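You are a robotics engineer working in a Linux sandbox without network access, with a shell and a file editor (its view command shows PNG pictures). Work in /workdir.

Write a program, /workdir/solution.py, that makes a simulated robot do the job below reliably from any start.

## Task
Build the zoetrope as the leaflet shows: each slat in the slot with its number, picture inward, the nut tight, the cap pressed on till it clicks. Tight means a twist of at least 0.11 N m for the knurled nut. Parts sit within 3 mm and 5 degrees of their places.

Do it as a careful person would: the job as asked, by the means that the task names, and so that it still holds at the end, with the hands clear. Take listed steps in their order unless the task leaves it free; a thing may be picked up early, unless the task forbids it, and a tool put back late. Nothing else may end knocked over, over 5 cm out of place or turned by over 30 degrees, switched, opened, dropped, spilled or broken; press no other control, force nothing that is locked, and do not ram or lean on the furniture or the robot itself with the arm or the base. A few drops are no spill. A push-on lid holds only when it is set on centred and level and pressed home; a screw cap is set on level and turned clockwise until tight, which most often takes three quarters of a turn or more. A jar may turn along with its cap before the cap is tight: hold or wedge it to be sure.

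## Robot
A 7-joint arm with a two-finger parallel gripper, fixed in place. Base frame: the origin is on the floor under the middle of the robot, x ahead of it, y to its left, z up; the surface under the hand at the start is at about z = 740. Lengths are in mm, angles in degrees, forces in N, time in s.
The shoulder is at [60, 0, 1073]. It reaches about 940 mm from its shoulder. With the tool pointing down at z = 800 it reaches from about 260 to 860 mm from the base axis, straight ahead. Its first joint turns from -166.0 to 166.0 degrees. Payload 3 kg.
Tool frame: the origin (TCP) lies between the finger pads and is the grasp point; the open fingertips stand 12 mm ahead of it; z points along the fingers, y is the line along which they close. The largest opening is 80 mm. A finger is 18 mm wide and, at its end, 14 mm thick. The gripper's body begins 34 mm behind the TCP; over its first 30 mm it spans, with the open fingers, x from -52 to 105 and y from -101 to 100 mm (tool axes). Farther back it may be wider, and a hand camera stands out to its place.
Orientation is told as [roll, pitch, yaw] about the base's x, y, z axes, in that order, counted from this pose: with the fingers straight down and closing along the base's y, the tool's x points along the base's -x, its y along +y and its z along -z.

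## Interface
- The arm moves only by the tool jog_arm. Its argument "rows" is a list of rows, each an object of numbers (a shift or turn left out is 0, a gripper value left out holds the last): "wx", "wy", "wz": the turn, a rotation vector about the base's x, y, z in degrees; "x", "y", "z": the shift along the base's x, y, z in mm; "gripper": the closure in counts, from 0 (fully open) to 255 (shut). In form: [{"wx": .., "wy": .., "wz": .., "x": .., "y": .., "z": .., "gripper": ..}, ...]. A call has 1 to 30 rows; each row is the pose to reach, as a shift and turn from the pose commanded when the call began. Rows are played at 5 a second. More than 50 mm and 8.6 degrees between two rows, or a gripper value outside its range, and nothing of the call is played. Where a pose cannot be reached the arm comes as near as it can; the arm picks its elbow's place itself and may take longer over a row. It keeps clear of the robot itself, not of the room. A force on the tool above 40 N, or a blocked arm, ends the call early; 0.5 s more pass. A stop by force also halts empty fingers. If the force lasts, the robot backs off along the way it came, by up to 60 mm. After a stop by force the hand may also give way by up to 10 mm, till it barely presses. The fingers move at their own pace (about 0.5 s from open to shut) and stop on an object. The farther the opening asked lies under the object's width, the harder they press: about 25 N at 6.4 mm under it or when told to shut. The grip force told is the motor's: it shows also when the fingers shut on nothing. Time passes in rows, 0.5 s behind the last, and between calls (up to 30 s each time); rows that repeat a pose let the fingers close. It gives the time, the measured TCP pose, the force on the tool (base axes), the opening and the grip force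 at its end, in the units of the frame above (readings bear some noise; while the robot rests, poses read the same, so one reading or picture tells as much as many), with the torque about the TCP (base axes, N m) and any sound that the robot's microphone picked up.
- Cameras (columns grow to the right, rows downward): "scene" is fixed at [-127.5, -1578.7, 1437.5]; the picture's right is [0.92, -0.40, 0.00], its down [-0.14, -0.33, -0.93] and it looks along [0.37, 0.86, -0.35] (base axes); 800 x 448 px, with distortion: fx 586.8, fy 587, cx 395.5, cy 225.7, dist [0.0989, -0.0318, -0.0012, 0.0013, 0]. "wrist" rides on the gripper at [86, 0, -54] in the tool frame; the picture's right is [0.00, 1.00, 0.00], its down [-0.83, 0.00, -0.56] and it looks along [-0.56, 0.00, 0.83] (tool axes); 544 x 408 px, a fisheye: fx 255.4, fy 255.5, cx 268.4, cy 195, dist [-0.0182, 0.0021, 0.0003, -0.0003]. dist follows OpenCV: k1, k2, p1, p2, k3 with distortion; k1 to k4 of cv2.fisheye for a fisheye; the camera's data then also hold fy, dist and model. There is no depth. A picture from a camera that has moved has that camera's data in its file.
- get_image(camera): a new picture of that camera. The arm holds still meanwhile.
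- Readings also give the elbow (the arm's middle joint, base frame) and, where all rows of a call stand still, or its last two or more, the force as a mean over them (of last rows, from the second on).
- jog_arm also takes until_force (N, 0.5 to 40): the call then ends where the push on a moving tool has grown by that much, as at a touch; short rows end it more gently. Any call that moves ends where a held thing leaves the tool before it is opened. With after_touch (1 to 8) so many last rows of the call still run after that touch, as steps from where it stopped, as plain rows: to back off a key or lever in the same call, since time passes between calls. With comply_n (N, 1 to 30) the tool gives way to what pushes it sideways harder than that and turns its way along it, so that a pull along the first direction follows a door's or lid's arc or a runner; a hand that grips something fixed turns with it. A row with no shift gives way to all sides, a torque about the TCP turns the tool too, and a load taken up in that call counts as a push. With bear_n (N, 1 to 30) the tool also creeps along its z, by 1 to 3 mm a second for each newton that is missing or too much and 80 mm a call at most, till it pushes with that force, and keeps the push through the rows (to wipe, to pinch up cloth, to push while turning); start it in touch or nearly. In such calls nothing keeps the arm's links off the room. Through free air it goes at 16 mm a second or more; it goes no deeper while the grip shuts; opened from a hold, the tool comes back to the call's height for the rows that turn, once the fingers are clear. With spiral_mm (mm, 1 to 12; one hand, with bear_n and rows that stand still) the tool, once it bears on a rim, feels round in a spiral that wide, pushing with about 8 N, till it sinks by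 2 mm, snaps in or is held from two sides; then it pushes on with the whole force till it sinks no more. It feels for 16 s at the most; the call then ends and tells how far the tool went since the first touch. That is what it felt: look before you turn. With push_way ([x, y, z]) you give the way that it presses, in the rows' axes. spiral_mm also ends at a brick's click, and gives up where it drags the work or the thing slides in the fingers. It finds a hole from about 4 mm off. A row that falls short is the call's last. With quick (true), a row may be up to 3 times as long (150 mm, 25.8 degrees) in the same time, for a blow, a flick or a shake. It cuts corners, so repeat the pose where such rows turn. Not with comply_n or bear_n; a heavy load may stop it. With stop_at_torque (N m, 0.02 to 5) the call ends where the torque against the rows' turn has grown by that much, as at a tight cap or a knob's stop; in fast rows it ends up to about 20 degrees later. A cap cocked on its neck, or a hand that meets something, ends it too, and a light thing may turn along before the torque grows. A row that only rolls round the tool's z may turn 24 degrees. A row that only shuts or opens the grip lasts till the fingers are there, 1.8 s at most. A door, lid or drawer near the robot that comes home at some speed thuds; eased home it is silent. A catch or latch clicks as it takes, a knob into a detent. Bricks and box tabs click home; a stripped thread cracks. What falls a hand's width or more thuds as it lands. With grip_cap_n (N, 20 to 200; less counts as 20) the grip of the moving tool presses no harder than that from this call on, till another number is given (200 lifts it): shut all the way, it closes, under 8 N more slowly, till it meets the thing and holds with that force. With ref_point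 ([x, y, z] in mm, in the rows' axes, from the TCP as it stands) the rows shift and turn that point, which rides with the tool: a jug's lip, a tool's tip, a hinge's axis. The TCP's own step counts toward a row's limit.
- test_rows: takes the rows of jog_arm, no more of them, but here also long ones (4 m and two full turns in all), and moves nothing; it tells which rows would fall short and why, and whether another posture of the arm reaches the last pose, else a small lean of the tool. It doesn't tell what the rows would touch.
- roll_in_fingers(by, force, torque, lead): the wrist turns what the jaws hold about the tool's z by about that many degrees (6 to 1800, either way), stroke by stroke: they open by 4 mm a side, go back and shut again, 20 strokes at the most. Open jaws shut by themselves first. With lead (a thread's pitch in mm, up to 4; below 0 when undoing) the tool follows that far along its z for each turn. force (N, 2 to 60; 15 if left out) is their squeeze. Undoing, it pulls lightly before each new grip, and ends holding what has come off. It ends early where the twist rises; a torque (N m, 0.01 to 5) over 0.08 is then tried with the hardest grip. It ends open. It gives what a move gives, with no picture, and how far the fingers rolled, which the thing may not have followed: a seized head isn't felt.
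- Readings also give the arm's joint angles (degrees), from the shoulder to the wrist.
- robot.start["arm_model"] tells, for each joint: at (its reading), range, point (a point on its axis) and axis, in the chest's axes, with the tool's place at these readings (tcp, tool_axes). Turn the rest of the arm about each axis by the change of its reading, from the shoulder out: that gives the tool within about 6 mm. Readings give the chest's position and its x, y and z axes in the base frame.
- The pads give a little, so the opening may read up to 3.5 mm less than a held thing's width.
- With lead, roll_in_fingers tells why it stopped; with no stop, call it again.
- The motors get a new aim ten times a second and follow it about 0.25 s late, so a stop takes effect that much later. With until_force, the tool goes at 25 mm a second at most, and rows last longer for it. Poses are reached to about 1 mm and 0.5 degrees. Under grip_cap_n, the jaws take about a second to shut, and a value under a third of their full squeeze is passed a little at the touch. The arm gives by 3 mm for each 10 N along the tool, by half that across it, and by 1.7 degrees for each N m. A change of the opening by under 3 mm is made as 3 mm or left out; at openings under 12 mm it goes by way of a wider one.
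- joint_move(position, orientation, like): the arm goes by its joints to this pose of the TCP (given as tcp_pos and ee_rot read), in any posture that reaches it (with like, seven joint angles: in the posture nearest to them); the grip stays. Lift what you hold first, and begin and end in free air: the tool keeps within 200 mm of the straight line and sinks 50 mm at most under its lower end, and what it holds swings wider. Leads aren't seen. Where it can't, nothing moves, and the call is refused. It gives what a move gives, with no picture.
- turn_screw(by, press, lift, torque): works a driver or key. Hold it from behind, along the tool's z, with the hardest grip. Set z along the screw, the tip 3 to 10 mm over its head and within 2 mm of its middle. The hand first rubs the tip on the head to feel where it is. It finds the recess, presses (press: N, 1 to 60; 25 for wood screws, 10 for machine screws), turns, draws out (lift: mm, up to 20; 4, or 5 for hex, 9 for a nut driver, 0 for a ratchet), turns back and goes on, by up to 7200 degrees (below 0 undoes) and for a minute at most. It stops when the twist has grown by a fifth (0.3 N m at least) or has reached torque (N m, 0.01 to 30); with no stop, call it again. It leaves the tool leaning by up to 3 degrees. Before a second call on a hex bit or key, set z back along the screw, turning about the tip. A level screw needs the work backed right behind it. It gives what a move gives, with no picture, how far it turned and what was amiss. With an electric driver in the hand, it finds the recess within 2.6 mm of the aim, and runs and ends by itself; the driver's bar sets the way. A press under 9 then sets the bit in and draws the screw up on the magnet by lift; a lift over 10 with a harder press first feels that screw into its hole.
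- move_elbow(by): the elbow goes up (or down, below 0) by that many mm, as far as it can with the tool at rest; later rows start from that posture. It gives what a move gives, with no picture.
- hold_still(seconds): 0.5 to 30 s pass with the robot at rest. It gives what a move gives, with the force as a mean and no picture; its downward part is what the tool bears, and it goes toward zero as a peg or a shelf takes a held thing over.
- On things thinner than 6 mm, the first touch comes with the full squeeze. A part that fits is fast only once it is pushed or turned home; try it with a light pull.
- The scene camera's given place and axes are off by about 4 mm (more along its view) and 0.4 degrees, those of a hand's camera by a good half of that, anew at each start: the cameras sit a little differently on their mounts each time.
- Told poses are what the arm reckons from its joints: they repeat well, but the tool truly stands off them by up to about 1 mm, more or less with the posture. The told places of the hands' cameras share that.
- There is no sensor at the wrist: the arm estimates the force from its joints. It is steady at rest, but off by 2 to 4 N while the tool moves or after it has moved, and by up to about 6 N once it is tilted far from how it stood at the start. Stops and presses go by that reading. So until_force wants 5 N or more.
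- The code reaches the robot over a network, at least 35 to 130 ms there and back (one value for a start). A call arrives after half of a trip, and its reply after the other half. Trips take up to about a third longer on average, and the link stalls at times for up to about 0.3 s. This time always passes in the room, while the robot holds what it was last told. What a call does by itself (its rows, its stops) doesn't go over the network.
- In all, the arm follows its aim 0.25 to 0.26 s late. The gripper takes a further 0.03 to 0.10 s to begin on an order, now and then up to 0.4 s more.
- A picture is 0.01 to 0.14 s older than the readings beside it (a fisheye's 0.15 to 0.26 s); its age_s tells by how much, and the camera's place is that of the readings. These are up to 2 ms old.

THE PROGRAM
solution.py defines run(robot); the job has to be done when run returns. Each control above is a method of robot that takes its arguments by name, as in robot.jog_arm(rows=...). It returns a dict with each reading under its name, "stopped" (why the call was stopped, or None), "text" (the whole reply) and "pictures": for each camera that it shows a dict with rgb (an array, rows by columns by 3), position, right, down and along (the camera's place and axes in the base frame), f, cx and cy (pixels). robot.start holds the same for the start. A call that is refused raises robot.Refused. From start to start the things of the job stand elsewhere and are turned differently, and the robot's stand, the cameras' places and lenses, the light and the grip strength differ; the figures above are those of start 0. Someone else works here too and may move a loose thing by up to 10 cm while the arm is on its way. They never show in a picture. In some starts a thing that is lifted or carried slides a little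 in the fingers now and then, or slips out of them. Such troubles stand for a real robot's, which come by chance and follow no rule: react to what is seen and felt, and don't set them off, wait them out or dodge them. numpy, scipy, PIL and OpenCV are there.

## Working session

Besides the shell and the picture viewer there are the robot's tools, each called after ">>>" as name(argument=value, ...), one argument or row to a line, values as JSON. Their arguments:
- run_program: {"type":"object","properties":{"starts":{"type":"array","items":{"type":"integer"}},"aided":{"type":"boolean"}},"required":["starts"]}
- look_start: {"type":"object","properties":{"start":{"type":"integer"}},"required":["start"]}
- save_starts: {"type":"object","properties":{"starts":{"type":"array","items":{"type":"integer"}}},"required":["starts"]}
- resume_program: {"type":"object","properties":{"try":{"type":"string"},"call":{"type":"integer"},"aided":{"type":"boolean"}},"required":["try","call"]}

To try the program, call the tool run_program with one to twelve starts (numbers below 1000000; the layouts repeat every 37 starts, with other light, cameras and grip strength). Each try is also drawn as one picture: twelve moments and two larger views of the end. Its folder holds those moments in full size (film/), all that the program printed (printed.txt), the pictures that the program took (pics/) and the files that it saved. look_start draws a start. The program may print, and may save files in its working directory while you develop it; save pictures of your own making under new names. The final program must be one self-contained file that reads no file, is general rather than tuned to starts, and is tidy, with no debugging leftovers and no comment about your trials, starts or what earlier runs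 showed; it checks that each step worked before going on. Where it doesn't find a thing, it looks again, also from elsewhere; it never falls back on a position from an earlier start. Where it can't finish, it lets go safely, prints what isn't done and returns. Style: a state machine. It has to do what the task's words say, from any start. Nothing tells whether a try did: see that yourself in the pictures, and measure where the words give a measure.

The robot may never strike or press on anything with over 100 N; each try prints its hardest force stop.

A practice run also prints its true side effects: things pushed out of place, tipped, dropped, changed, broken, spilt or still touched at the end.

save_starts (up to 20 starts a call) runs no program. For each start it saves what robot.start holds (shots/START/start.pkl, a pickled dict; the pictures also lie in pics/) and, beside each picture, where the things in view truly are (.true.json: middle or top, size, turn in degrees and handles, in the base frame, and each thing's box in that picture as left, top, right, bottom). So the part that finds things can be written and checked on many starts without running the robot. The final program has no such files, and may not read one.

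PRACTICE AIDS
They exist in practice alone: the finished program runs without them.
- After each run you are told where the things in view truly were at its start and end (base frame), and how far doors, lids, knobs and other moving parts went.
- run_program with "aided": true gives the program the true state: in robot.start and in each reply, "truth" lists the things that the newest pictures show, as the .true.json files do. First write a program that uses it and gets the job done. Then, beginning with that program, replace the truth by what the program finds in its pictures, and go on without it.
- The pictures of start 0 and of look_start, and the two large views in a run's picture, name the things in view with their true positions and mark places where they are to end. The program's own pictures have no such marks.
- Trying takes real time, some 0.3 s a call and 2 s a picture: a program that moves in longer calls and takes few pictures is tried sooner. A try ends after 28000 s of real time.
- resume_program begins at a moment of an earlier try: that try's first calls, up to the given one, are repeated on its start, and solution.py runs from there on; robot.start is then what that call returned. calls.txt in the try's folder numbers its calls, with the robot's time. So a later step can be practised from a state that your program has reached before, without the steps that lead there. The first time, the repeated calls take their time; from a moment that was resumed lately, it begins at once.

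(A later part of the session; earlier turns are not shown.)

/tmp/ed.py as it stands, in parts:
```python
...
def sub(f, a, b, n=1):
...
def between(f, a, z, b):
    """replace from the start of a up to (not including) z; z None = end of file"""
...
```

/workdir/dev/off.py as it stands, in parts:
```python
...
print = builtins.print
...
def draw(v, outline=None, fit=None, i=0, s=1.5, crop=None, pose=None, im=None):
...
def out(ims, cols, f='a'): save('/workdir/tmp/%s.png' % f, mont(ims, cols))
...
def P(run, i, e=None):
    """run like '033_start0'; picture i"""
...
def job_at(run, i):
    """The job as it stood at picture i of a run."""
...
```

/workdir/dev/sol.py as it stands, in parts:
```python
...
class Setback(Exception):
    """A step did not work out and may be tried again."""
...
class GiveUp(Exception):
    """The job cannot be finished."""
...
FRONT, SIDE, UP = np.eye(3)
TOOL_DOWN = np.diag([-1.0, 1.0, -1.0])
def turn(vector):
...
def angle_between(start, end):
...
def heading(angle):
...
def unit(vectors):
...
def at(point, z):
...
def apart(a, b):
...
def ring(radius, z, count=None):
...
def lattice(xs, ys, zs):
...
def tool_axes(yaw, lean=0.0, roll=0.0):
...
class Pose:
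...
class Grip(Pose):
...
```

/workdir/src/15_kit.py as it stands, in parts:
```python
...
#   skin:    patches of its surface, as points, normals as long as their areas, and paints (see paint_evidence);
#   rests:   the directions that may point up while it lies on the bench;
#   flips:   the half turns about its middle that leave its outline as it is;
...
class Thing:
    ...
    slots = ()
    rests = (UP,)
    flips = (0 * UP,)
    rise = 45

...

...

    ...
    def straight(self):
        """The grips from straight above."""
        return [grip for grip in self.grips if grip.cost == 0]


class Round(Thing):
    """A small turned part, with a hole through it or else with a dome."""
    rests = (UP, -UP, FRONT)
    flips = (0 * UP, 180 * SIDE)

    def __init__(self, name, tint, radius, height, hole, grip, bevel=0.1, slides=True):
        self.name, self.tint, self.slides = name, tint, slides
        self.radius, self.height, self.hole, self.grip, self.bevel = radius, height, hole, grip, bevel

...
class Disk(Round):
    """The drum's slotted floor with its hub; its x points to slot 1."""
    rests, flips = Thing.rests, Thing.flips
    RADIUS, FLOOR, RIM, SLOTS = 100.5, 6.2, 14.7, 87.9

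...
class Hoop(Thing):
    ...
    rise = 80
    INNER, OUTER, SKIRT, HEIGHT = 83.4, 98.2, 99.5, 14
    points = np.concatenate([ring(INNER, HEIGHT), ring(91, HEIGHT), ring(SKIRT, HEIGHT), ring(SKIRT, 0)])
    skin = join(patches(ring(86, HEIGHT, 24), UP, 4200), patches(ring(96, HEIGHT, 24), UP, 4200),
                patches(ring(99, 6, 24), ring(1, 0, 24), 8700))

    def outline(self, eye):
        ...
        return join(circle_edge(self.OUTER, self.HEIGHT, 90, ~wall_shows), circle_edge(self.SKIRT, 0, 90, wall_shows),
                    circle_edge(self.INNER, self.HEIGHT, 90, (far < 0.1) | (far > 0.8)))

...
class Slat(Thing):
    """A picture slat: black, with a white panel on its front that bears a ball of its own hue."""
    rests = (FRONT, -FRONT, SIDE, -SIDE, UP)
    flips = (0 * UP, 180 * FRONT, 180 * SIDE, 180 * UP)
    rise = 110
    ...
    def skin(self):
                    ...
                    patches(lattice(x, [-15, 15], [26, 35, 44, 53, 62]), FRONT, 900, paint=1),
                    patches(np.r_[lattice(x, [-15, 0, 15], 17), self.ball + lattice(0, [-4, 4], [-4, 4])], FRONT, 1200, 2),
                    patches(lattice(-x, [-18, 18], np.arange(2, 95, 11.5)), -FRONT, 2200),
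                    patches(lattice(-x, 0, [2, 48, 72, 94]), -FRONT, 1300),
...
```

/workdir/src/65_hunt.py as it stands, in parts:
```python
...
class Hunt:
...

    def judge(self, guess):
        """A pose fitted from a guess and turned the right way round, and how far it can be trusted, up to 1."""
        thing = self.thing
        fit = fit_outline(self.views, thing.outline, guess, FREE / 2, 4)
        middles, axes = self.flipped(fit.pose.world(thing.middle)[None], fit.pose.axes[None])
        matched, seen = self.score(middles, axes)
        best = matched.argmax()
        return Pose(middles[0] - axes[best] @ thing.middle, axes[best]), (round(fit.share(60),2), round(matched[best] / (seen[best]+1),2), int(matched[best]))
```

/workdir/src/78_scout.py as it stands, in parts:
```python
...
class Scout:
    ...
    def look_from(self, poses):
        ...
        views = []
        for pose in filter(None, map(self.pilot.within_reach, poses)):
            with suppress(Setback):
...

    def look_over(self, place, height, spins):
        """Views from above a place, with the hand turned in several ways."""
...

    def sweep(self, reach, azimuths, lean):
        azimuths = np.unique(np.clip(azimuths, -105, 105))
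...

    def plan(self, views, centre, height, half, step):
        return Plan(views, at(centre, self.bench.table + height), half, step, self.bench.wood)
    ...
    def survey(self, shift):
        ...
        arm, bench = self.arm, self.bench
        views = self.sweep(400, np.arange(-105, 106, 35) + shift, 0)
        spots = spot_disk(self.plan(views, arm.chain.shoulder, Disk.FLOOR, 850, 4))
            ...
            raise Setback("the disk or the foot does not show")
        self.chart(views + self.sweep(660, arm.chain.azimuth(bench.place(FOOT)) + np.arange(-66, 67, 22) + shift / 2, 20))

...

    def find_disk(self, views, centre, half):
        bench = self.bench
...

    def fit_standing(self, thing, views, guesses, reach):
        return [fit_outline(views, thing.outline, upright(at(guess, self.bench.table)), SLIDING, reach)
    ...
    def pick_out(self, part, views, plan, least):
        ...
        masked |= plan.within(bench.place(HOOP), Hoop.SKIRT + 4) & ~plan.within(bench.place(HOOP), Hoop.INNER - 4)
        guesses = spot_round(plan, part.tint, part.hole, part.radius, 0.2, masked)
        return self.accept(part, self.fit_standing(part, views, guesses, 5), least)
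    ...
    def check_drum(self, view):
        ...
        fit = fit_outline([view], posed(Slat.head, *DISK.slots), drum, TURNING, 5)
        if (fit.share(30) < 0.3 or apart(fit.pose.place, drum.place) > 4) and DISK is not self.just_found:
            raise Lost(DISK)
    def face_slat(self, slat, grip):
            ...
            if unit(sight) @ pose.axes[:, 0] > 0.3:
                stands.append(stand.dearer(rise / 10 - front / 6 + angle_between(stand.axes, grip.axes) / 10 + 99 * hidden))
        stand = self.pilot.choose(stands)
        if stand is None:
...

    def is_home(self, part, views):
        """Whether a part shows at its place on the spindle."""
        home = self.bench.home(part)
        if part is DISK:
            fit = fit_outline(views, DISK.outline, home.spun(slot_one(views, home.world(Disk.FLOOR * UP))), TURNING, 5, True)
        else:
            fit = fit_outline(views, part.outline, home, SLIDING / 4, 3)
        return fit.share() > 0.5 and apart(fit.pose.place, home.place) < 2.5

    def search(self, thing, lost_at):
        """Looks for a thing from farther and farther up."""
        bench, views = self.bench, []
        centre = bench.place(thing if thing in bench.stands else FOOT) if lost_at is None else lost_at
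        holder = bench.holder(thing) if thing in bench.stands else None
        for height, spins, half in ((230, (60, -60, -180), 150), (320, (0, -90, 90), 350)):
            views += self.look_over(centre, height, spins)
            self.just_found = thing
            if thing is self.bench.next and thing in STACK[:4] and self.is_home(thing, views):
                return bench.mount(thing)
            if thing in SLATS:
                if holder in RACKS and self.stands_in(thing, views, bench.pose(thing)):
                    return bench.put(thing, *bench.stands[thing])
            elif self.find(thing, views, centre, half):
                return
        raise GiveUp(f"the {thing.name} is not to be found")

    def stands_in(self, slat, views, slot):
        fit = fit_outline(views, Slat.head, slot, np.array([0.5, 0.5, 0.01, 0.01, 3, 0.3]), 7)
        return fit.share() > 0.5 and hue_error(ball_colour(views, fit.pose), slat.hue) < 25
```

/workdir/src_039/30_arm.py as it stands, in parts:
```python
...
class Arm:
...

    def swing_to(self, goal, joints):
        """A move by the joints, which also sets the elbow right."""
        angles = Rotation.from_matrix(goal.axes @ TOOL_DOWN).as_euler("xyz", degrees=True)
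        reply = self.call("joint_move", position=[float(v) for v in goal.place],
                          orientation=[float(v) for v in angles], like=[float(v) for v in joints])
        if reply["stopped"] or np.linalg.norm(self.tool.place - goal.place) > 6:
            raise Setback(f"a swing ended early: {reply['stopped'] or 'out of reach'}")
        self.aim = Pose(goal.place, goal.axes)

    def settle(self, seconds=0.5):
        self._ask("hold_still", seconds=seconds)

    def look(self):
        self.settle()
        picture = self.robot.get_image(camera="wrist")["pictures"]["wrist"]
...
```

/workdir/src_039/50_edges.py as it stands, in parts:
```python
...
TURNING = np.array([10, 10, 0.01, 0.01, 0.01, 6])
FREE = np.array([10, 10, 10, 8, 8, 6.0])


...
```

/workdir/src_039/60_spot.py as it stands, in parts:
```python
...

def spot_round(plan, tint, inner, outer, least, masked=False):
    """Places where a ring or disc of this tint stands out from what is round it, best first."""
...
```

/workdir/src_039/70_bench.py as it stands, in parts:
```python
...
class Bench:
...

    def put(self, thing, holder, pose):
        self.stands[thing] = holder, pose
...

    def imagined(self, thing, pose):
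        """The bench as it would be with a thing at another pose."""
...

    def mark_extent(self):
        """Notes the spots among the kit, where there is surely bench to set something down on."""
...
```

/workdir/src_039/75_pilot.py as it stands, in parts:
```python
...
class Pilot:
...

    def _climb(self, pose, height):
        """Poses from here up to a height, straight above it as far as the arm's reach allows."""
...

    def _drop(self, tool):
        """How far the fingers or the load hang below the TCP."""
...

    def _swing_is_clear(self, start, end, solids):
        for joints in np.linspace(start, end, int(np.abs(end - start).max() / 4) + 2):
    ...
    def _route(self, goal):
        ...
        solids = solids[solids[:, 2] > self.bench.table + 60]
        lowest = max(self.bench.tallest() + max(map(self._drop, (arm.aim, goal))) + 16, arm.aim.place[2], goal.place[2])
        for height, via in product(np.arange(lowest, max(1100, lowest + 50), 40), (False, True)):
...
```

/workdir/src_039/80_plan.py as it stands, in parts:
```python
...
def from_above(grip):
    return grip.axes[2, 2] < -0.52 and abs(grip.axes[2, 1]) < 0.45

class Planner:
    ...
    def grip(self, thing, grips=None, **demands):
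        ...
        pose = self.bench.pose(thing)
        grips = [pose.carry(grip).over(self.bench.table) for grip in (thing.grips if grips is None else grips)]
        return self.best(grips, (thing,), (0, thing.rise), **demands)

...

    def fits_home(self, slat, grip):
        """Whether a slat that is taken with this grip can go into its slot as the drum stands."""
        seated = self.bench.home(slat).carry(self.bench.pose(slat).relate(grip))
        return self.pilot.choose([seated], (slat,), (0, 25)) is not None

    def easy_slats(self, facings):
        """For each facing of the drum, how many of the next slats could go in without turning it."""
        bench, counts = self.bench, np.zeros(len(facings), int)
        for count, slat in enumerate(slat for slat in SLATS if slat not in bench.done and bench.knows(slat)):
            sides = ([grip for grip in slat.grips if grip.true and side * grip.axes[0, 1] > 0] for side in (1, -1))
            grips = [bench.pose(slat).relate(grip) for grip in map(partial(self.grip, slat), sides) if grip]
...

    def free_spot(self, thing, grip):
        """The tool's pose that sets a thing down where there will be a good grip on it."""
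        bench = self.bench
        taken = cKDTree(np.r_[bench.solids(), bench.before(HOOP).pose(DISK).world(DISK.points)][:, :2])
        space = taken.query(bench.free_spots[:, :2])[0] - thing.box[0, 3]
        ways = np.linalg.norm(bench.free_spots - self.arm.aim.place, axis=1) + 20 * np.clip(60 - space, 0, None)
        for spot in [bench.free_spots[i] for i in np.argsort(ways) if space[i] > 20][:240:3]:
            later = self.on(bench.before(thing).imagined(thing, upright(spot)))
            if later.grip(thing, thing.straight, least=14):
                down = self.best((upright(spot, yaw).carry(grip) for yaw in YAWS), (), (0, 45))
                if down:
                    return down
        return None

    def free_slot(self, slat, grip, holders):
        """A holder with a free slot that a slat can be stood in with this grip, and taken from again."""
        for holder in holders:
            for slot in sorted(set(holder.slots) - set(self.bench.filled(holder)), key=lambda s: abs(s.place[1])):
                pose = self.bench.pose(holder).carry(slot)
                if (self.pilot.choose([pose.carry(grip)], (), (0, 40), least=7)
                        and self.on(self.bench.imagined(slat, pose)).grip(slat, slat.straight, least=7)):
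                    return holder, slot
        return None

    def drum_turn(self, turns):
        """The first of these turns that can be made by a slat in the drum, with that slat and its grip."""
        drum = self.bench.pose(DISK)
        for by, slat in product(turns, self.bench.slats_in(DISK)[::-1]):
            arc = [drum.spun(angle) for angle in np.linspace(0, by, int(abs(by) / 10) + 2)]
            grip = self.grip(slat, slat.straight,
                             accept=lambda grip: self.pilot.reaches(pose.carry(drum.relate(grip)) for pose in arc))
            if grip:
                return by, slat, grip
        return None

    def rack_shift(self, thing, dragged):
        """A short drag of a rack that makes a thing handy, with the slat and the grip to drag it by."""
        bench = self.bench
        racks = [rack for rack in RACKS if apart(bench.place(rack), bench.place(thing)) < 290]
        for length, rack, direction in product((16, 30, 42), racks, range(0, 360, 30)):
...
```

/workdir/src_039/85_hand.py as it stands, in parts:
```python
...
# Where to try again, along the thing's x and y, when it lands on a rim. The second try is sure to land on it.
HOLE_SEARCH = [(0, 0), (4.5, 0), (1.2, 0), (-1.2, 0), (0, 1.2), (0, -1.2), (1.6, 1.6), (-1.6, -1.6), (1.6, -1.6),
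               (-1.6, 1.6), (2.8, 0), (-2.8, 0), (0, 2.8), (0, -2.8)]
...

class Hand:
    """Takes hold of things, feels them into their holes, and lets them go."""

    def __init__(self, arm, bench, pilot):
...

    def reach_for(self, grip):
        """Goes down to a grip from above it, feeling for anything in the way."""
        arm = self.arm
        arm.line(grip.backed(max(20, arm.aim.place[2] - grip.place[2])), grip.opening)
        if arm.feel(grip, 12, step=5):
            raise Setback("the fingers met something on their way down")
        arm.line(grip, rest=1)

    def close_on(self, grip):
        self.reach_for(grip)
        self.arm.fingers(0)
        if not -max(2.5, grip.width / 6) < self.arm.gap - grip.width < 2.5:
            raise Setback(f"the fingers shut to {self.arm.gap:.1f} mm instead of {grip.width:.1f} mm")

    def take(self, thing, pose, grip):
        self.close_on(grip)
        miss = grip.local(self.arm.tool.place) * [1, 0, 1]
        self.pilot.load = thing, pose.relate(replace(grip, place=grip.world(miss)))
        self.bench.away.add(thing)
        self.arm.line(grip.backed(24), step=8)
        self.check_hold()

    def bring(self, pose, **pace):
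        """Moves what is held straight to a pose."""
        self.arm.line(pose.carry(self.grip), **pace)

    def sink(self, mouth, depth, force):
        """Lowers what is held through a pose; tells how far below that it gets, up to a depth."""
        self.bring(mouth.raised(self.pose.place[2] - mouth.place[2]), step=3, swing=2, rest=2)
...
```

```bash
cd /workdir/dev && cat > t16.py <<'E'
from off import *
import re
ims=[]
for s in (11,14,2,25,3,36,5,6,8):
    run='039_start%d'%s; L=open('/workdir/runs/%s/log.txt'%run).read()
    p=int(re.findall(r'INSPECT .* p=(\d+)',L)[-1])
    for i in (p-2,p-1):
        v=P(run,i); job=job_at(run,i); b=job.bench; grip=job.pilot.load[1]; tool=v.shot.tool
        fit=fit_outline([v],HOOP.outline,grip.holding(tool),FREE*[1,1,1,.6,.6,.001],7)
        t=[t for t in v.truth if 'hoop' in t['name']]
        print(s,'fit',tool.local(fit.pose.world(7*UP)).round(1),'normal',(np.degrees(fit.pose.axes[:,2]@tool.axes)[:2]).round(1),'true',t and (tool.local(np.array(t[0]['centre'])).round(1),t[0].get('tilt')),'%.2f'%fit.share())
    if s in (11,3): ims.append(draw(v,HOOP.outline,fit,0,s=1.6))
out(ims,2)
E
python3 t16.py
```

```text
11 fit [  4.7 -90.8  10.8] normal [-0.8  0.6] true [] 0.80
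11 fit [  4.5 -91.1  10.6] normal [-1.2  0.8] true [] 0.80
14 fit [-1.7 91.3 10.9] normal [-0.8 -0.2] true [] 0.80
14 fit [-1.3 91.3 10.8] normal [-0.9 -0.3] true [] 0.80
2 fit [ -7.4 -91.1  11.2] normal [-0.2 -0.3] true [] 0.90
2 fit [ -7.6 -91.3  11.1] normal [-0.2 -0.2] true [] 0.86
25 fit [-1.2 92.3  9.7] normal [ 0.3 -1. ] true [] 0.95
25 fit [-1.6 92.1  9.6] normal [ 0.2 -1.1] true [] 0.92
3 fit [ -1.5 -91.6  11. ] normal [-0.6  0.4] true [] 0.85
3 fit [ -1.9 -91.5  11. ] normal [-0.3  0.4] true [] 0.80
36 fit [-1.5 91.2 11.1] normal [-0.9  0.2] true [] 0.85
36 fit [-1.7 91.3 11.1] normal [-0.8  0.2] true [] 0.85
5 fit [ -0.7 -91.3  10.5] normal [-0.5 -0.6] true [] 0.79
5 fit [ -0.6 -91.4  10.6] normal [-0.6 -0.6] true [] 0.80
6 fit [  0.2 -92.4  12. ] normal [-0.6  0.5] true [] 0.88
6 fit [ -0.1 -92.9  15. ] normal [-1.8 -0.5] true [] 0.71
8 fit [ -7.3 -91.8  11.6] normal [-0.3 -0.2] true (array([ -5.5, -91.8,   9.2]), 1) 0.86
8 fit [ -6.8 -91.9  11.2] normal [ 0.1 -0.7] true (array([ -6.2, -92. ,   8.7]), 1) 0.93
```

View /workdir/tmp/a.png

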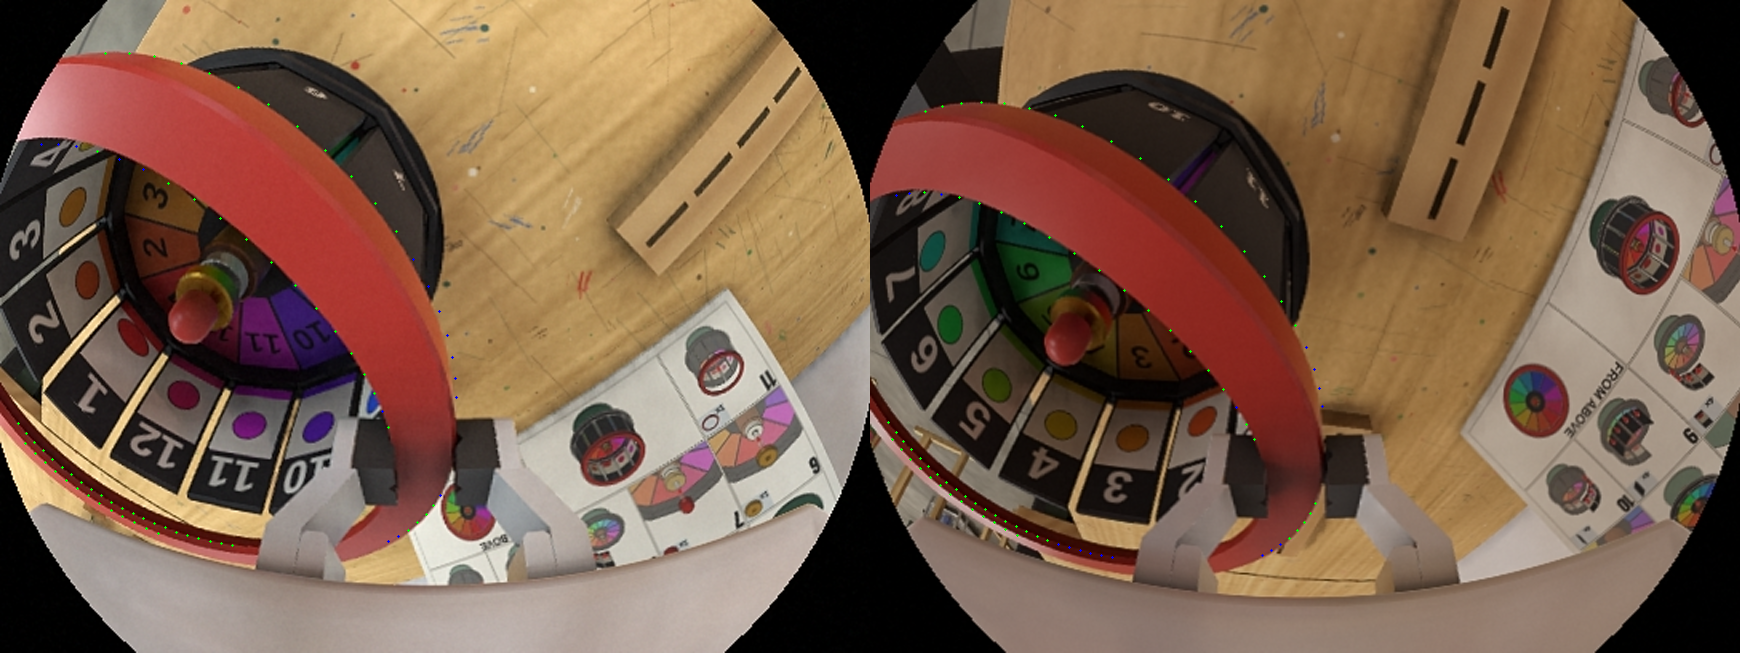

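```bash
cd /workdir/dev && cat > t16.py <<'E'
from off import *
import re
ims=[]; D=[]
for s in (11,14,2,25,3,36,5,6,8):
    run='039_start%d'%s; L=open('/workdir/runs/%s/log.txt'%run).read()
    p=int(re.findall(r'INSPECT .* p=(\d+)',L)[-1]); off=np.array([float(x) for x in re.search(r'final \[(.*?)\]',L)[1].split()])
    v=P(run,p-1); job=job_at(run,p-1); grip=job.pilot.load[1]; tool=v.shot.tool
    fit=fit_outline([v],HOOP.outline,grip.holding(tool),FREE*[1,1,1,.6,.6,.001],7)
    D.append((v,fit.pose,at(off,0)))
    if s in (11,25):
        im=draw(v,HOOP.outline,fit,0,s=5); ims.append(im[1300:1900,50:750] if s==11 else im[1300:1900,-750:-50])
out(ims,2)
def model(skirt,inner,outer,far):
    def outline(eye):
        wall_shows = wall_view(eye, outer, 14, 90) > -0.1 * unit(eye)[2]
        f = -wall_view(eye, inner, 14, 90)
        return join(circle_edge(outer, 14, 90, ~wall_shows), circle_edge(skirt, 0, 90, wall_shows), circle_edge(inner, 14, 90, (f < 0.1) | (f > far)))
    return outline
for par in ((99.5,83.4,98.2,.8),(99.5,83.4,98.2,2),(99,83.4,98.2,.8),(99,83.4,98.2,2),(99,84,98.2,2),(99.5,84,98.2,2),(98.5,83.4,98.2,2),(99.5,83.4,97.5,2)):
    r=[]
    for v,pose,off in D:
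        f=fit_outline([v],model(*par),pose,FREE*[1,1,1,.6,.6,.001],7); tool=v.shot.tool
        e=(f.pose.place-pose.place-off)@tool.axes; e[1]*=np.sign(tool.local(pose.place)[1]); r.append([e[0],e[1],tool.local(f.pose.world(7*UP))[2],f.share()])
    print(par,np.mean(r,0),np.std(r,0))
E
python3 t16.py
```

```text
(99.5, 83.4, 98.2, 0.8) [-1.04  0.43 11.22  0.83] [0.47 0.61 1.42 0.06]
(99.5, 83.4, 98.2, 2) [-1.23  0.62 11.87  0.86] [0.47 0.58 1.96 0.05]
(99, 83.4, 98.2, 0.8) [-0.48  0.48 11.1   0.91] [0.42 0.64 1.26 0.07]
(99, 83.4, 98.2, 2) [-0.63  0.41 11.52  0.93] [0.42 0.53 1.83 0.06]
(99, 84, 98.2, 2) [-0.45  0.23 11.01  0.92] [0.44 0.66 1.6  0.07]
(99.5, 84, 98.2, 2) [-1.02  0.64 11.47  0.92] [0.44 0.49 1.84 0.07]
(98.5, 83.4, 98.2, 2) [ 0.    0.03 11.08  0.93] [0.43 0.57 1.7  0.05]
(99.5, 83.4, 97.5, 2) [-1.22  0.36 11.52  0.8 ] [0.48 0.59 2.06 0.05]
```

View /workdir/tmp/a.png

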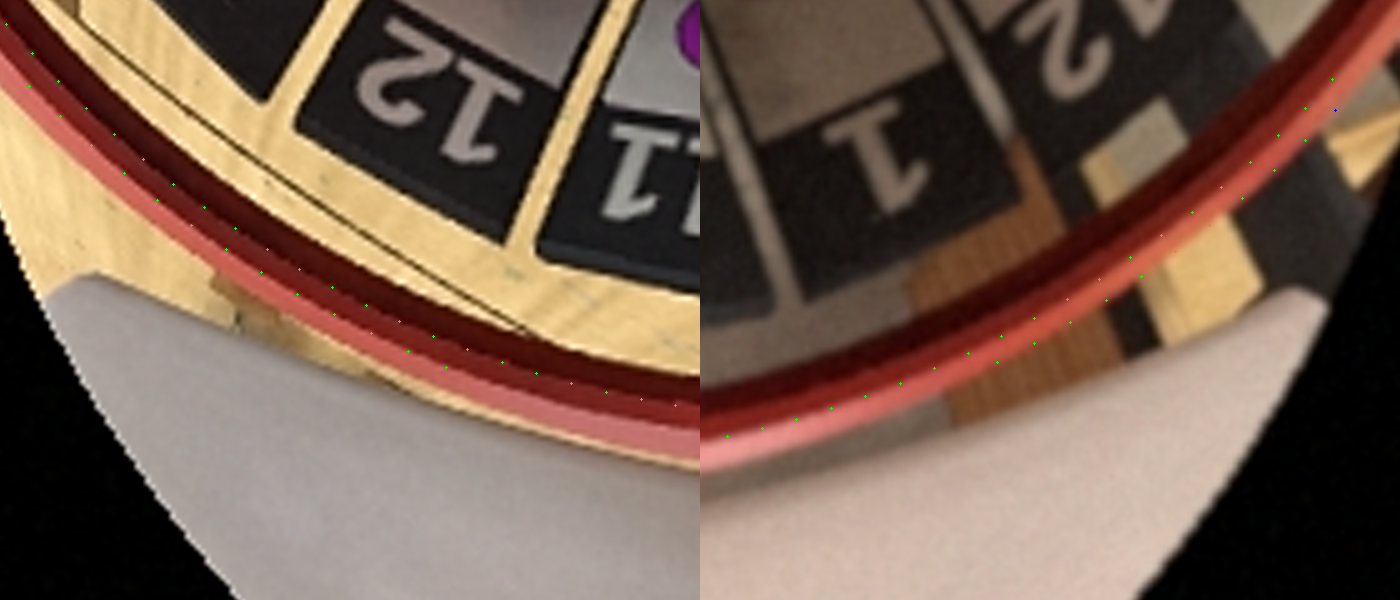

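```bash
cd /workdir/dev && python3 - <<'E'
s=open('t16.py').read()
s=s[:s.index('def model')]+'''
def model(skirt,inner,outer,far,lip):
    def outline(eye):
        wall_shows = wall_view(eye, outer, 14, 90) > -0.1 * unit(eye)[2]
        f = -wall_view(eye, inner, 14, 90)
        return join(circle_edge(outer, 14, 90, ~wall_shows), circle_edge(skirt, 0, 90, wall_shows), circle_edge(inner, 14, 90, (f < 0.1) | (f > far)), circle_edge(lip or 90, 0, 90, (f > 0.85) & (lip>0)))
    return outline
for par in ((98.5,83.4,98.2,.8,0),(98.5,83.4,98.2,2,97.5),(98.5,83.4,98.2,.8,97.5),(98.5,83.7,98.2,.8,97.5),(98.5,83.7,98.2,.8,96.5),(98.7,83.7,98.4,.8,97.5)):
  for reach,sp in ((7,FREE*[1,1,1,.6,.6,.001]),(7,np.array([6,2,2,1.5,1.5,.01]))):
    r=[]
    for v,pose,off in D:
        tool=v.shot.tool; start=Pose(tool.world(np.array([0,91*np.sign(tool.local(pose.place)[1]),17])),tool.axes@TOOL_DOWN)
        f=fit_outline([v],model(*par),start,sp,reach)
        e=(f.pose.place-pose.place-off)@tool.axes; e[1]*=np.sign(tool.local(pose.place)[1]); r.append([e[0],e[1],tool.local(f.pose.world(7*UP))[2],f.share()])
    print(par,np.mean(r,0),np.std(r,0))
'''
open('t16.py','w').write(s)
E
python3 t16.py
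```

```text
(98.5, 83.4, 98.2, 0.8, 0) [ 0.07  0.07 10.31  0.96] [0.44 0.54 0.54 0.02]
(98.5, 83.4, 98.2, 0.8, 0) [ 0.07  0.07 10.31  0.96] [0.44 0.54 0.53 0.02]
(98.5, 83.4, 98.2, 2, 97.5) [0.15 0.33 8.61 0.96] [0.43 0.54 0.2  0.03]
(98.5, 83.4, 98.2, 2, 97.5) [0.15 0.33 8.61 0.96] [0.43 0.54 0.2  0.03]
(98.5, 83.4, 98.2, 0.8, 97.5) [0.18 0.32 8.54 0.96] [0.43 0.53 0.23 0.03]
(98.5, 83.4, 98.2, 0.8, 97.5) [0.18 0.32 8.55 0.96] [0.43 0.53 0.23 0.03]
(98.5, 83.7, 98.2, 0.8, 97.5) [0.2  0.37 8.4  0.96] [0.44 0.5  0.27 0.03]
(98.5, 83.7, 98.2, 0.8, 97.5) [0.2  0.37 8.4  0.96] [0.44 0.5  0.27 0.03]
(98.5, 83.7, 98.2, 0.8, 96.5) [0.17 0.34 8.58 0.95] [0.44 0.52 0.71 0.07]
(98.5, 83.7, 98.2, 0.8, 96.5) [0.16 0.35 8.6  0.95] [0.44 0.52 0.7  0.07]
(98.7, 83.7, 98.4, 0.8, 97.5) [0.01 0.52 8.59 0.97] [0.43 0.52 0.25 0.03]
(98.7, 83.7, 98.4, 0.8, 97.5) [0.   0.52 8.6  0.97] [0.43 0.52 0.25 0.03]
```

```bash
cd /workdir/dev && cat ed.py && python3 - <<'E'
from ed import *
# ---- kit
sub('15_kit.py', "#   rests:   the directions that may point up while it lies on the bench;", "#   rests:   the turns from upright with which it may be laid on the bench, the best first;")
sub('15_kit.py', """    rests = (UP,)
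    flips = (0 * UP,)
""", """    rests = flips = (0 * UP,)
""")
sub('15_kit.py', """    rests = (UP, -UP, FRONT)
    flips = (0 * UP, 180 * SIDE)

    def __init__(self, name, tint, radius, height, hole, grip, bevel=0.1, slides=True):
        self.name, self.tint, self.slides = name, tint, slides
""", """    flips = (0 * UP, 180 * SIDE)

    def __init__(self, name, tint, radius, height, hole, grip, bevel=0.1, slides=True):
        self.name, self.tint, self.slides = name, tint, slides
""")
sub('15_kit.py', "    rests, flips = Thing.rests, Thing.flips\n", "    flips = Thing.flips\n")
sub('15_kit.py', "    rests = (FRONT, -FRONT, SIDE, -SIDE, UP)\n", "    rests = (90 * SIDE, -90 * SIDE, 90 * FRONT, -90 * FRONT, 0 * UP)\n")
sub('15_kit.py', '''        return [grip for grip in self.grips if grip.cost == 0]
''', '''        return [grip for grip in self.grips if grip.cost == 0]

    def lying(self, spot, axes):
        """Its pose with these axes, its middle over a spot, and its lowest point as high as that."""
        return Pose(spot - at(axes @ self.middle, (self.points @ axes[2]).min()), axes)
''')
sub('15_kit.py', "83.4, 98.2, 99.5, 14", "83.4, 98.2, 98.5, 14")
sub('15_kit.py', "patches(ring(99, 6, 24)", "patches(ring(SKIRT, 6, 24)")
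sub('15_kit.py', """(far < 0.1) | (far > 0.8)))""", """(far < 0.1) | (far > 0.8)),
                    circle_edge(self.SKIRT - 1, 0, 90, far > 0.85))""")
sub('15_kit.py', """                    patches(np.r_[lattice(x, [-15, 0, 15], 17), self.ball + lattice(0, [-4, 4], [-4, 4])], FRONT, 1200, 2),
""", """                    patches(lattice(x, [-15, 0, 15], 17), FRONT, 500, paint=2),
                    patches(self.ball + lattice(0, [-4, 4], [-4, 4]), FRONT, 700, paint=2),
""")
# ---- arm
between('30_arm.py', "    def swing_to(self", "    def settle(", '''    def swing_to(self, goal, joints):
        """A move by the joints, which also sets the elbow right; where that is refused, rows go the same way."""
        angles = Rotation.from_matrix(goal.axes @ TOOL_DOWN).as_euler("xyz", degrees=True)
        try:
            self.call("joint_move", position=goal.place.tolist(), orientation=angles.tolist(), like=joints.tolist())
        except Setback:
            for passed in np.linspace(self.joints, joints, int(np.abs(joints - self.joints).max() / 12) + 2)[1:-1]:
                self.line(self.chain.forward(passed)[0])
            self.line(goal, rest=1)
        if self.reply["stopped"] or np.linalg.norm(self.tool.place - goal.place) > 6:
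            raise Setback(f"a swing ended early: {self.reply['stopped'] or 'out of reach'}")
        self.aim = Pose(goal.place, goal.axes)

''')
# ---- edges
sub('50_edges.py', "FREE = np.array([10, 10, 10, 8, 8, 6.0])\n", "TILTING = np.array([10, 10, 10, 5, 5, 0.01])\nFREE = np.array([5, 5, 5, 4, 4, 3.0])\nBETWEEN_PADS = np.array([4, 0.3, 4, 0.3, 4, 0.3])\n")
# ---- spot
sub('60_spot.py', '''def spot_round(''', '''def sectors_agree(views, disk, filled):
    """Whether the hues of the sectors in sight fit the disk's pose better than any other with the same lines."""
    hues = 0
    for view in views:
        points, _, shows = DISK.floor(disk.local(view.origin), 0, filled)
        colours, shown = view.sample(disk.world(points))
        hues = hues + (rainbow(colours) * (shows & shown)).reshape(-1, 12).sum(0)
    return np.argmax([(np.exp(-1j * np.radians(np.roll(Slat.HUES, by))) @ hues).real for by in range(12)]) == 0


def spot_round(''')
# ---- hunt
between('65_hunt.py', "    def judge(self", None, '''    def judge(self, guess):
        """How far a guess can be trusted, up to 1, and the pose fitted from it and turned the right way round."""
        thing = self.thing
        fit = fit_outline(self.views, thing.outline, guess, FREE, 4)
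        middles, axes = self.flipped(fit.pose.world(thing.middle)[None], fit.pose.axes[None])
        matched, seen = self.score(middles, axes)
        likeness = matched / (seen + 1)
        best = np.argmax(likeness + 0.1 * (thing in STACK) * axes[:, 2, 2])
        taken = any(np.linalg.norm(self.bench.pose(other).world(other.middle) - middles[0]) < 9
                    for other in ORDER if other is not thing and self.bench.knows(other))
        trust = fit.share(60) * min(likeness[best] / 0.4, 1) * (not taken)
        return trust, Pose(middles[0] - axes[best] @ thing.middle, axes[best])

    def best(self, guesses, seeds):
        """What judge tells of some guesses and of the poses near some seeds, the most trusted first."""
        return sorted(map(self.judge, (*guesses, *map(self.climb, seeds))), key=lambda verdict: -verdict[0])


''')
E
tail -5 ../src/65_hunt.py
```

```text
import sys
def sub(f, a, b, n=1):
    p='/workdir/src/'+f; s=open(p).read()
    assert s.count(a)>=1, (f, a)
    assert n==0 or s.count(a)==n, (f, a, s.count(a))
    open(p,'w').write(s.replace(a,b))
def between(f, a, z, b):
    """replace from the start of a up to (not including) z; z None = end of file"""
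    p='/workdir/src/'+f; s=open(p).read()
    assert s.count(a)==1, (f, a, s.count(a)); i=s.index(a); j=len(s) if z is None else s.index(z, i+1)
    open(p,'w').write(s[:i]+b+s[j:])
    def best(self, guesses, seeds):
        """What judge tells of some guesses and of the poses near some seeds, the most trusted first."""
        return sorted(map(self.judge, (*guesses, *map(self.climb, seeds))), key=lambda verdict: -verdict[0])
```

```bash
cd /workdir/dev && python3 - <<'E'
from ed import *
# ---- bench
between('70_bench.py', "    def put(self", "    def imagined(", '''    def free_slots(self, holder):
        """The empty slots of a holder, each either way round."""
        taken = self.filled(holder)
        free = (slot for slot in holder.slots if all(apart(slot.place, other.place) > 9 for other in taken))
        return [way for slot in free for way in (slot, slot.spun(180))]

    def lies_askew(self, thing):
        """Whether a thing is neither in a holder nor standing on the bench as it did at first."""
        holder, pose = self.stands[thing]
        return not holder and (thing in SLATS or pose.tilt > 1 or pose.place[2] > self.table + 1)

    def put(self, thing, holder, pose):
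        self.stands[thing] = holder, pose
        self.away.discard(thing)
        if HOMES.get(thing) == (holder, pose) and thing not in self.done:
            self.done.append(thing)

    def mount(self, thing):
        self.put(thing, *HOMES[thing])

    def lose(self, thing):
        self.away.add(thing)
        self.done = [other for other in self.done if other is not thing]

    def enter(self, thing, pose):
        """Notes where a thing was seen; the disk on its spindle also tells where the foot is."""
        if thing is DISK and DISK in self.done:
            self.put(FOOT, None, upright(at(pose.place, self.table)))
            self.put(DISK, FOOT, HOMES[DISK][1].spun(pose.facing))
        else:
            self.put(thing, None, pose)

    def enter_fallen(self, thing, pose):
        """Notes a thing that may lie in any way; one that is all but in a slot, on the spindle or flat is set right."""
        self.lose(thing)
        middle, lowest = pose.world(thing.middle), pose.world(thing.points)[:, 2].min()
        for holder in (DISK, *RACKS) if thing in SLATS else ():
            for slot in self.free_slots(holder):
                stand = self.pose(holder).carry(slot)
                if np.linalg.norm(stand.world(thing.middle) - middle) < 6 and angle_between(stand.axes, pose.axes) < 7:
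                    return self.put(thing, holder, slot)
        if thing in (NUT, CAP) and apart(middle, self.place(FOOT)) < 4 and pose.tilt < 15:
            return self.put(thing, FOOT, upright((pose.place[2] - self.table) * UP))
        for rest in thing.rests:
            error = np.cross(pose.axes @ turn(rest)[2], UP)
            if lowest < self.table + 3 and pose.axes[2] @ turn(rest)[2] > np.cos(np.radians(4)):
                pose = thing.lying(at(middle, self.table), turn(np.degrees(error)) @ pose.axes)
        return self.put(thing, None, pose)

''')
sub('70_bench.py', '''    def mark_extent(self):''', '''    def clearances(self):
        """How far each free spot is from all things, and from where the drum will be."""
        taken = np.r_[self.solids(), self.home(DISK).world(DISK.points)]
        return cKDTree(taken[:, :2]).query(self.free_spots[:, :2])[0]

    def mark_extent(self):''')
# ---- pilot
between('75_pilot.py', "    def _drop(self", "    def _swing_is_clear", '''    def clear_height(self, tool):
        """The TCP's height at which the fingers and the load pass over everything but the leaflet."""
        drop = 14.0
        if self.load:
            thing, grip = self.load
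            drop = max(drop, tool.place[2] - grip.holding(tool).world(thing.points)[:, 2].min())
        return self.bench.tallest() + drop + 16

''')
sub('75_pilot.py', "lowest = max(self.bench.tallest() + max(map(self._drop, (arm.aim, goal))) + 16, arm.aim.place[2], goal.place[2])",
    "lowest = max(self.clear_height(arm.aim), self.clear_height(goal), arm.aim.place[2], goal.place[2])")
sub('75_pilot.py', "    def _climb(self", '''    def aloft(self, pose):
        """The nearest pose within reach that is above everything; None if there is none."""
        return self.within_reach(pose.raised(max(0.0, self.clear_height(pose) - pose.place[2])))

    def _climb(self''')
# ---- scout
sub('78_scout.py', "map(self.pilot.within_reach, poses)", "map(self.pilot.aloft, poses)")
between('78_scout.py', "    def look_over(", "    def sweep(", '''    def look_over(self, place, height, spins=(-90, 0, 90, 180), aside=70):
        """Views of a place from above and a little aside, with the hand turned in several ways."""
        yaws = self.arm.chain.azimuth(place) + np.array(spins)
        over = at(place, self.bench.table + height)
        return self.look_from(Pose(over - aside * heading(yaw), tool_axes(yaw)) for yaw in yaws)

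''')
sub('78_scout.py', '''    def plan(self, views, centre''', '''    def sweep_far(self, shift=0.0):
        return self.sweep(660, self.arm.chain.azimuth(self.bench.place(FOOT)) + np.arange(-66, 67, 22) + shift, 20)

    def plan(self, views, centre''')
sub('78_scout.py', "self.chart(views + self.sweep(660, arm.chain.azimuth(bench.place(FOOT)) + np.arange(-66, 67, 22) + shift / 2, 20))", "self.chart(views + self.sweep_far(shift / 2))")
sub('78_scout.py', "views = self.sweep(400, np.arange(-105, 106, 35) + shift, 0)", "views = self.sweep_near(shift)")
sub('78_scout.py', '''    def sweep_far(''', '''    def sweep_near(self, shift=0.0):
        return self.sweep(400, np.arange(-105, 106, 35) + shift, 0)

    def sweep_far(''')
between('78_scout.py', "    def find_disk(", "    def fit_standing(", '''    def fit_disk(self, views, centre, half, spread):
        """The first fit of the disk near a place whose lines and hues agree with the views; None if there is none."""
        bench, filled = self.bench, self.bench.filled(DISK)
        floor = at(centre, (bench.home(DISK).place[2] if DISK in bench.done else bench.table) + Disk.FLOOR)
        for spot in [floor] + spot_disk(Plan(views, floor, half + 80, 2.0)):
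            for facing in (bench.pose(DISK).facing, slot_one(views, spot)):
                fit = fit_outline(views, partial(DISK.outline, filled=filled), upright(spot - Disk.FLOOR * UP, facing),
                                  spread, 7, lines=True)
                if fit.share(30) > 0.6 and sectors_agree(views, fit.pose, filled):
                    return fit
        return None

    def find_disk(self, views, centre, half):
        return self.accept(DISK, filter(None, [self.fit_disk(views, centre, half, TURNING)]), 0)

''')
sub('78_scout.py', "        guesses = spot_round(plan, part.tint,", '''        for other in STACK:
            if other is not part and bench.knows(other):
                masked |= plan.within(bench.place(other), other.radius)
        guesses = spot_round(plan, part.tint,''')
sub('78_scout.py', "apart(fit.pose.place, drum.place) > 4)", "apart(fit.pose.place, drum.place) > 6)")
sub('78_scout.py', '''                stands.append(stand.dearer(rise / 10 - front / 6 + angle_between(stand.axes, grip.axes) / 10 + 99 * hidden))
''', '''                turned = angle_between(stand.axes, grip.axes)
                stands.append(stand.dearer(rise / 10 - front / 6 + turned / 10 + 99 * hidden))
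''')
between('78_scout.py', "    def is_home(", None, '''    def is_home(self, part, views):
        """Whether a part shows at its place on the spindle."""
        home = self.bench.home(part)
        if part is DISK:
            facing = slot_one(views, home.world(Disk.FLOOR * UP))
            fit = fit_outline(views, DISK.outline, home.spun(facing), TURNING, 5, lines=True)
        else:
            fit = fit_outline(views, part.outline, home, SLIDING / 4, 3)
        return fit.share() > 0.5 and apart(fit.pose.place, home.place) < 2.5

    def measure_held(self, spin):
        """Corrects the grip by how the thing shows over bare bench, as it may have slid or swung between the pads."""
        thing, grip = self.pilot.load
        view, = self.look_over(self.bench.free_spots[self.bench.clearances().argmax()], 0, (spin,))
        tool, outline = view.shot.tool, posed(thing.outline, grip.holding(upright(0 * UP)))
        fit = fit_outline([view], outline, tool, BETWEEN_PADS, 12, lines=thing is DISK)
        if fit.share() > 0.5:
            self.pilot.load = thing, grip.holding(fit.pose).relate(replace(grip, place=tool.place, axes=tool.axes))

    def search(self, thing, lost_at):
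        """Looks for a thing near where it was lost, then from higher up, and then all over the bench."""
        bench, views = self.bench, []
        centre = bench.place(thing if thing in bench.stands else FOOT) if lost_at is None else lost_at
        self.just_found = thing
        for look, half in ((partial(self.look_over, centre, 230), 170), (partial(self.look_over, centre, 330), 380),
                           (self.sweep_near, 700), (self.sweep_far, 900)):
            views += look()
            if self.find_standing(thing, views, centre, half) or self.find_fallen(thing, views, centre, half):
                return
        raise GiveUp(f"the {thing.name} is not to be found")

    def find_standing(self, thing, views, centre, half):
        """Finds a thing at its place on the spindle or upright on the bench; for a slat, looks where its rack is."""
        bench = self.bench
        if thing is bench.next and thing in STACK and thing.slides and self.is_home(thing, views):
            bench.mount(thing)
            return True
        if thing not in SLATS:
            return self.find(thing, views, centre, half)
        if bench.knows(thing) and bench.holder(thing):
            self.find(bench.holder(thing), views, bench.place(bench.holder(thing)), 110)
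        return False

    def find_fallen(self, thing, views, centre, half):
        """Finds a thing that lies in any way; a likely pose is looked at again from all round."""
        bench = self.bench
        if thing not in ORDER or (thing is DISK and DISK in bench.done):
            return False
        if thing is DISK:
            fit = self.fit_disk(views, centre, half, 3 * FREE)
            if fit:
                bench.enter_fallen(DISK, fit.pose)
            return bool(fit)
        hunt = Hunt(thing, views, bench)
        guesses = [bench.home(thing), *([bench.pose(thing)] if thing in bench.stands else [])]
        for trust, pose in hunt.best(guesses, hunt.seeds(centre, half, self.arm.chain.shoulder))[:2]:
            if trust > 0.2:
                middle = pose.world(thing.middle)
                near = Hunt(thing, self.look_over(middle, middle[2] - bench.table + 150, (-110, -40, 30, 100, 170)), bench)
                trust, pose = near.best([pose], [middle] * 3)[0]
            if trust > 0.5:
                bench.enter_fallen(thing, pose)
                return True
        return False


''')
# ---- plan
sub('80_plan.py', "abs(grip.axes[2, 1]) < 0.45", "abs(grip.axes[2, 1]) < 0.48")
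sub('80_plan.py', '''        grips = [pose.carry(grip).over(self.bench.table) for grip in (thing.grips if grips is None else grips)]
''', '''        ground = max(self.bench.table, pose.world(thing.points)[:, 2].min())
        grips = [pose.carry(grip).over(ground) for grip in (thing.grips if grips is None else grips)]
''')
between('80_plan.py', "    def fits_home(", "    def easy_slats(", '''    def fits_home(self, slat, grip):
        """Whether a slat that is held with this grip can go into its slot as the drum stands."""
        return self.pilot.choose([self.bench.home(slat).carry(grip)], (slat,), (0, 25)) is not None

    def slat_grip(self, slat, suits):
        """The best grip on a slat that leaves it able to stand, and passes a test in the slat's own frame."""
        pose = self.bench.pose(slat)
        return self.grip(slat, filter(from_above, slat.grips), accept=lambda grip: suits(slat, pose.relate(grip)))

''')
between('80_plan.py', "    def free_spot(", "    def drum_turn(", '''    def free_spot(self, thing, grip):
        """The tool's pose that puts a thing on the bench where there will be a good grip on it.

        It is held as it rests, or tipped so little that it falls that way.
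        """
        bench, tips = self.bench, (0, 12, -12, 24, -24)
        ways = [(turn(rest) @ turn(tip * grip.axes[:, 1]), 9 * order + 2 * abs(tip))
                for (order, rest), tip in product(enumerate(thing.rests), tips)]
        space = bench.clearances() - np.abs(thing.points - thing.middle).max()
        costs = np.linalg.norm(bench.free_spots - self.arm.aim.place, axis=1) + 20 * np.clip(60 - space, 0, None)

        def leaves_handy(down):
            pose = grip.holding(down)
            later = self.on(bench.before(thing).imagined(thing, pose if thing in SLATS else upright(spot)))
            return later.grip(thing, filter(from_above, thing.grips) if thing in SLATS else thing.straight, least=7)

        for spot in [bench.free_spots[i] for i in np.argsort(costs) if space[i] > 20][:240:3]:
            if self.on(bench.before(thing).imagined(thing, upright(spot))).grip(thing, thing.straight, least=14):
                downs = (replace(thing.lying(spot, turn(yaw * UP) @ axes).carry(grip), cost=cost)
                         for (axes, cost), yaw in product(ways, YAWS))
                down = self.best(downs, (), (0, 45), least=2, accept=leaves_handy)
                if down:
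                    return down
        return None

    def free_slot(self, slat, grip):
        """The holder and the slot for a slat held with this grip: its own, or one that it can be taken from again."""
        bench = self.bench
        if self.fits_home(slat, grip):
            return HOMES[slat]
        for holder in (DISK, *RACKS):
            for slot in bench.free_slots(holder):
                pose = bench.pose(holder).carry(slot)
                if (self.pilot.choose([pose.carry(grip)], (slat,), (0, 40), least=7)
                        and self.on(bench.imagined(slat, pose)).grip(slat, slat.straight, least=7)):
                    return holder, slot
        return None

''')
# ---- hand
between('85_hand.py', "HOLE_SEARCH = ", "\n\nclass Hand", '''HOLE_SEARCH = [(0, 0), (4.5, 0), (1.3, 0), (-1.3, 0), (0, 1.3), (0, -1.3), (2.6, 0), (-2.6, 0)]
SLOT_SEARCH = [(0, 0), (-4.5, 0), (0, 1.8), (0, -1.8), (1.5, 0), (-1.5, 0)]
# The same for a part that is on the spindle's thin tip already and lands on the shoulder below.
SHOULDER_SEARCH = [(0, 0), (0.8, 0), (-0.8, 0), (0, 0.8), (0, -0.8), (1.1, 1.1), (-1.1, -1.1), (1.1, -1.1), (-1.1, 1.1)]
''')
between('85_hand.py', "    def reach_for(", "    def bring(", '''    def reach_for(self, grip):
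        """Goes down to a grip from above it, feeling for anything in the way; the last few mm may be given up."""
        arm = self.arm
        arm.line(grip.backed(max(20, arm.aim.place[2] - grip.place[2])), grip.opening)
        if arm.feel(grip, 12, step=5):
            short = arm.tool.place[2] - grip.place[2]
            if short > 4:
                raise Setback("the fingers met something on their way down")
            grip = grip.backed(max(0, short) + 1)
        arm.line(grip, rest=1)

    def close_on(self, grip):
        self.reach_for(grip)
        self.arm.fingers(0)
        if not -max(2.5, grip.width / 6) < self.arm.gap - grip.width < 2.5:
            raise Setback(f"the fingers shut to {self.arm.gap:.1f} mm instead of {grip.width:.1f} mm")

    def take(self, thing, pose, grip):
        self.close_on(grip)
        miss = grip.local(self.arm.tool.place) * [1, 0, 1]
        self.pilot.load = thing, pose.relate(replace(grip, place=grip.world(miss)))
        self.bench.away.add(thing)

    def draw_out(self):
        self.arm.line(self.arm.aim.backed(24), step=8)
        self.check_hold()

''')
E
```

```text
(no output)
```

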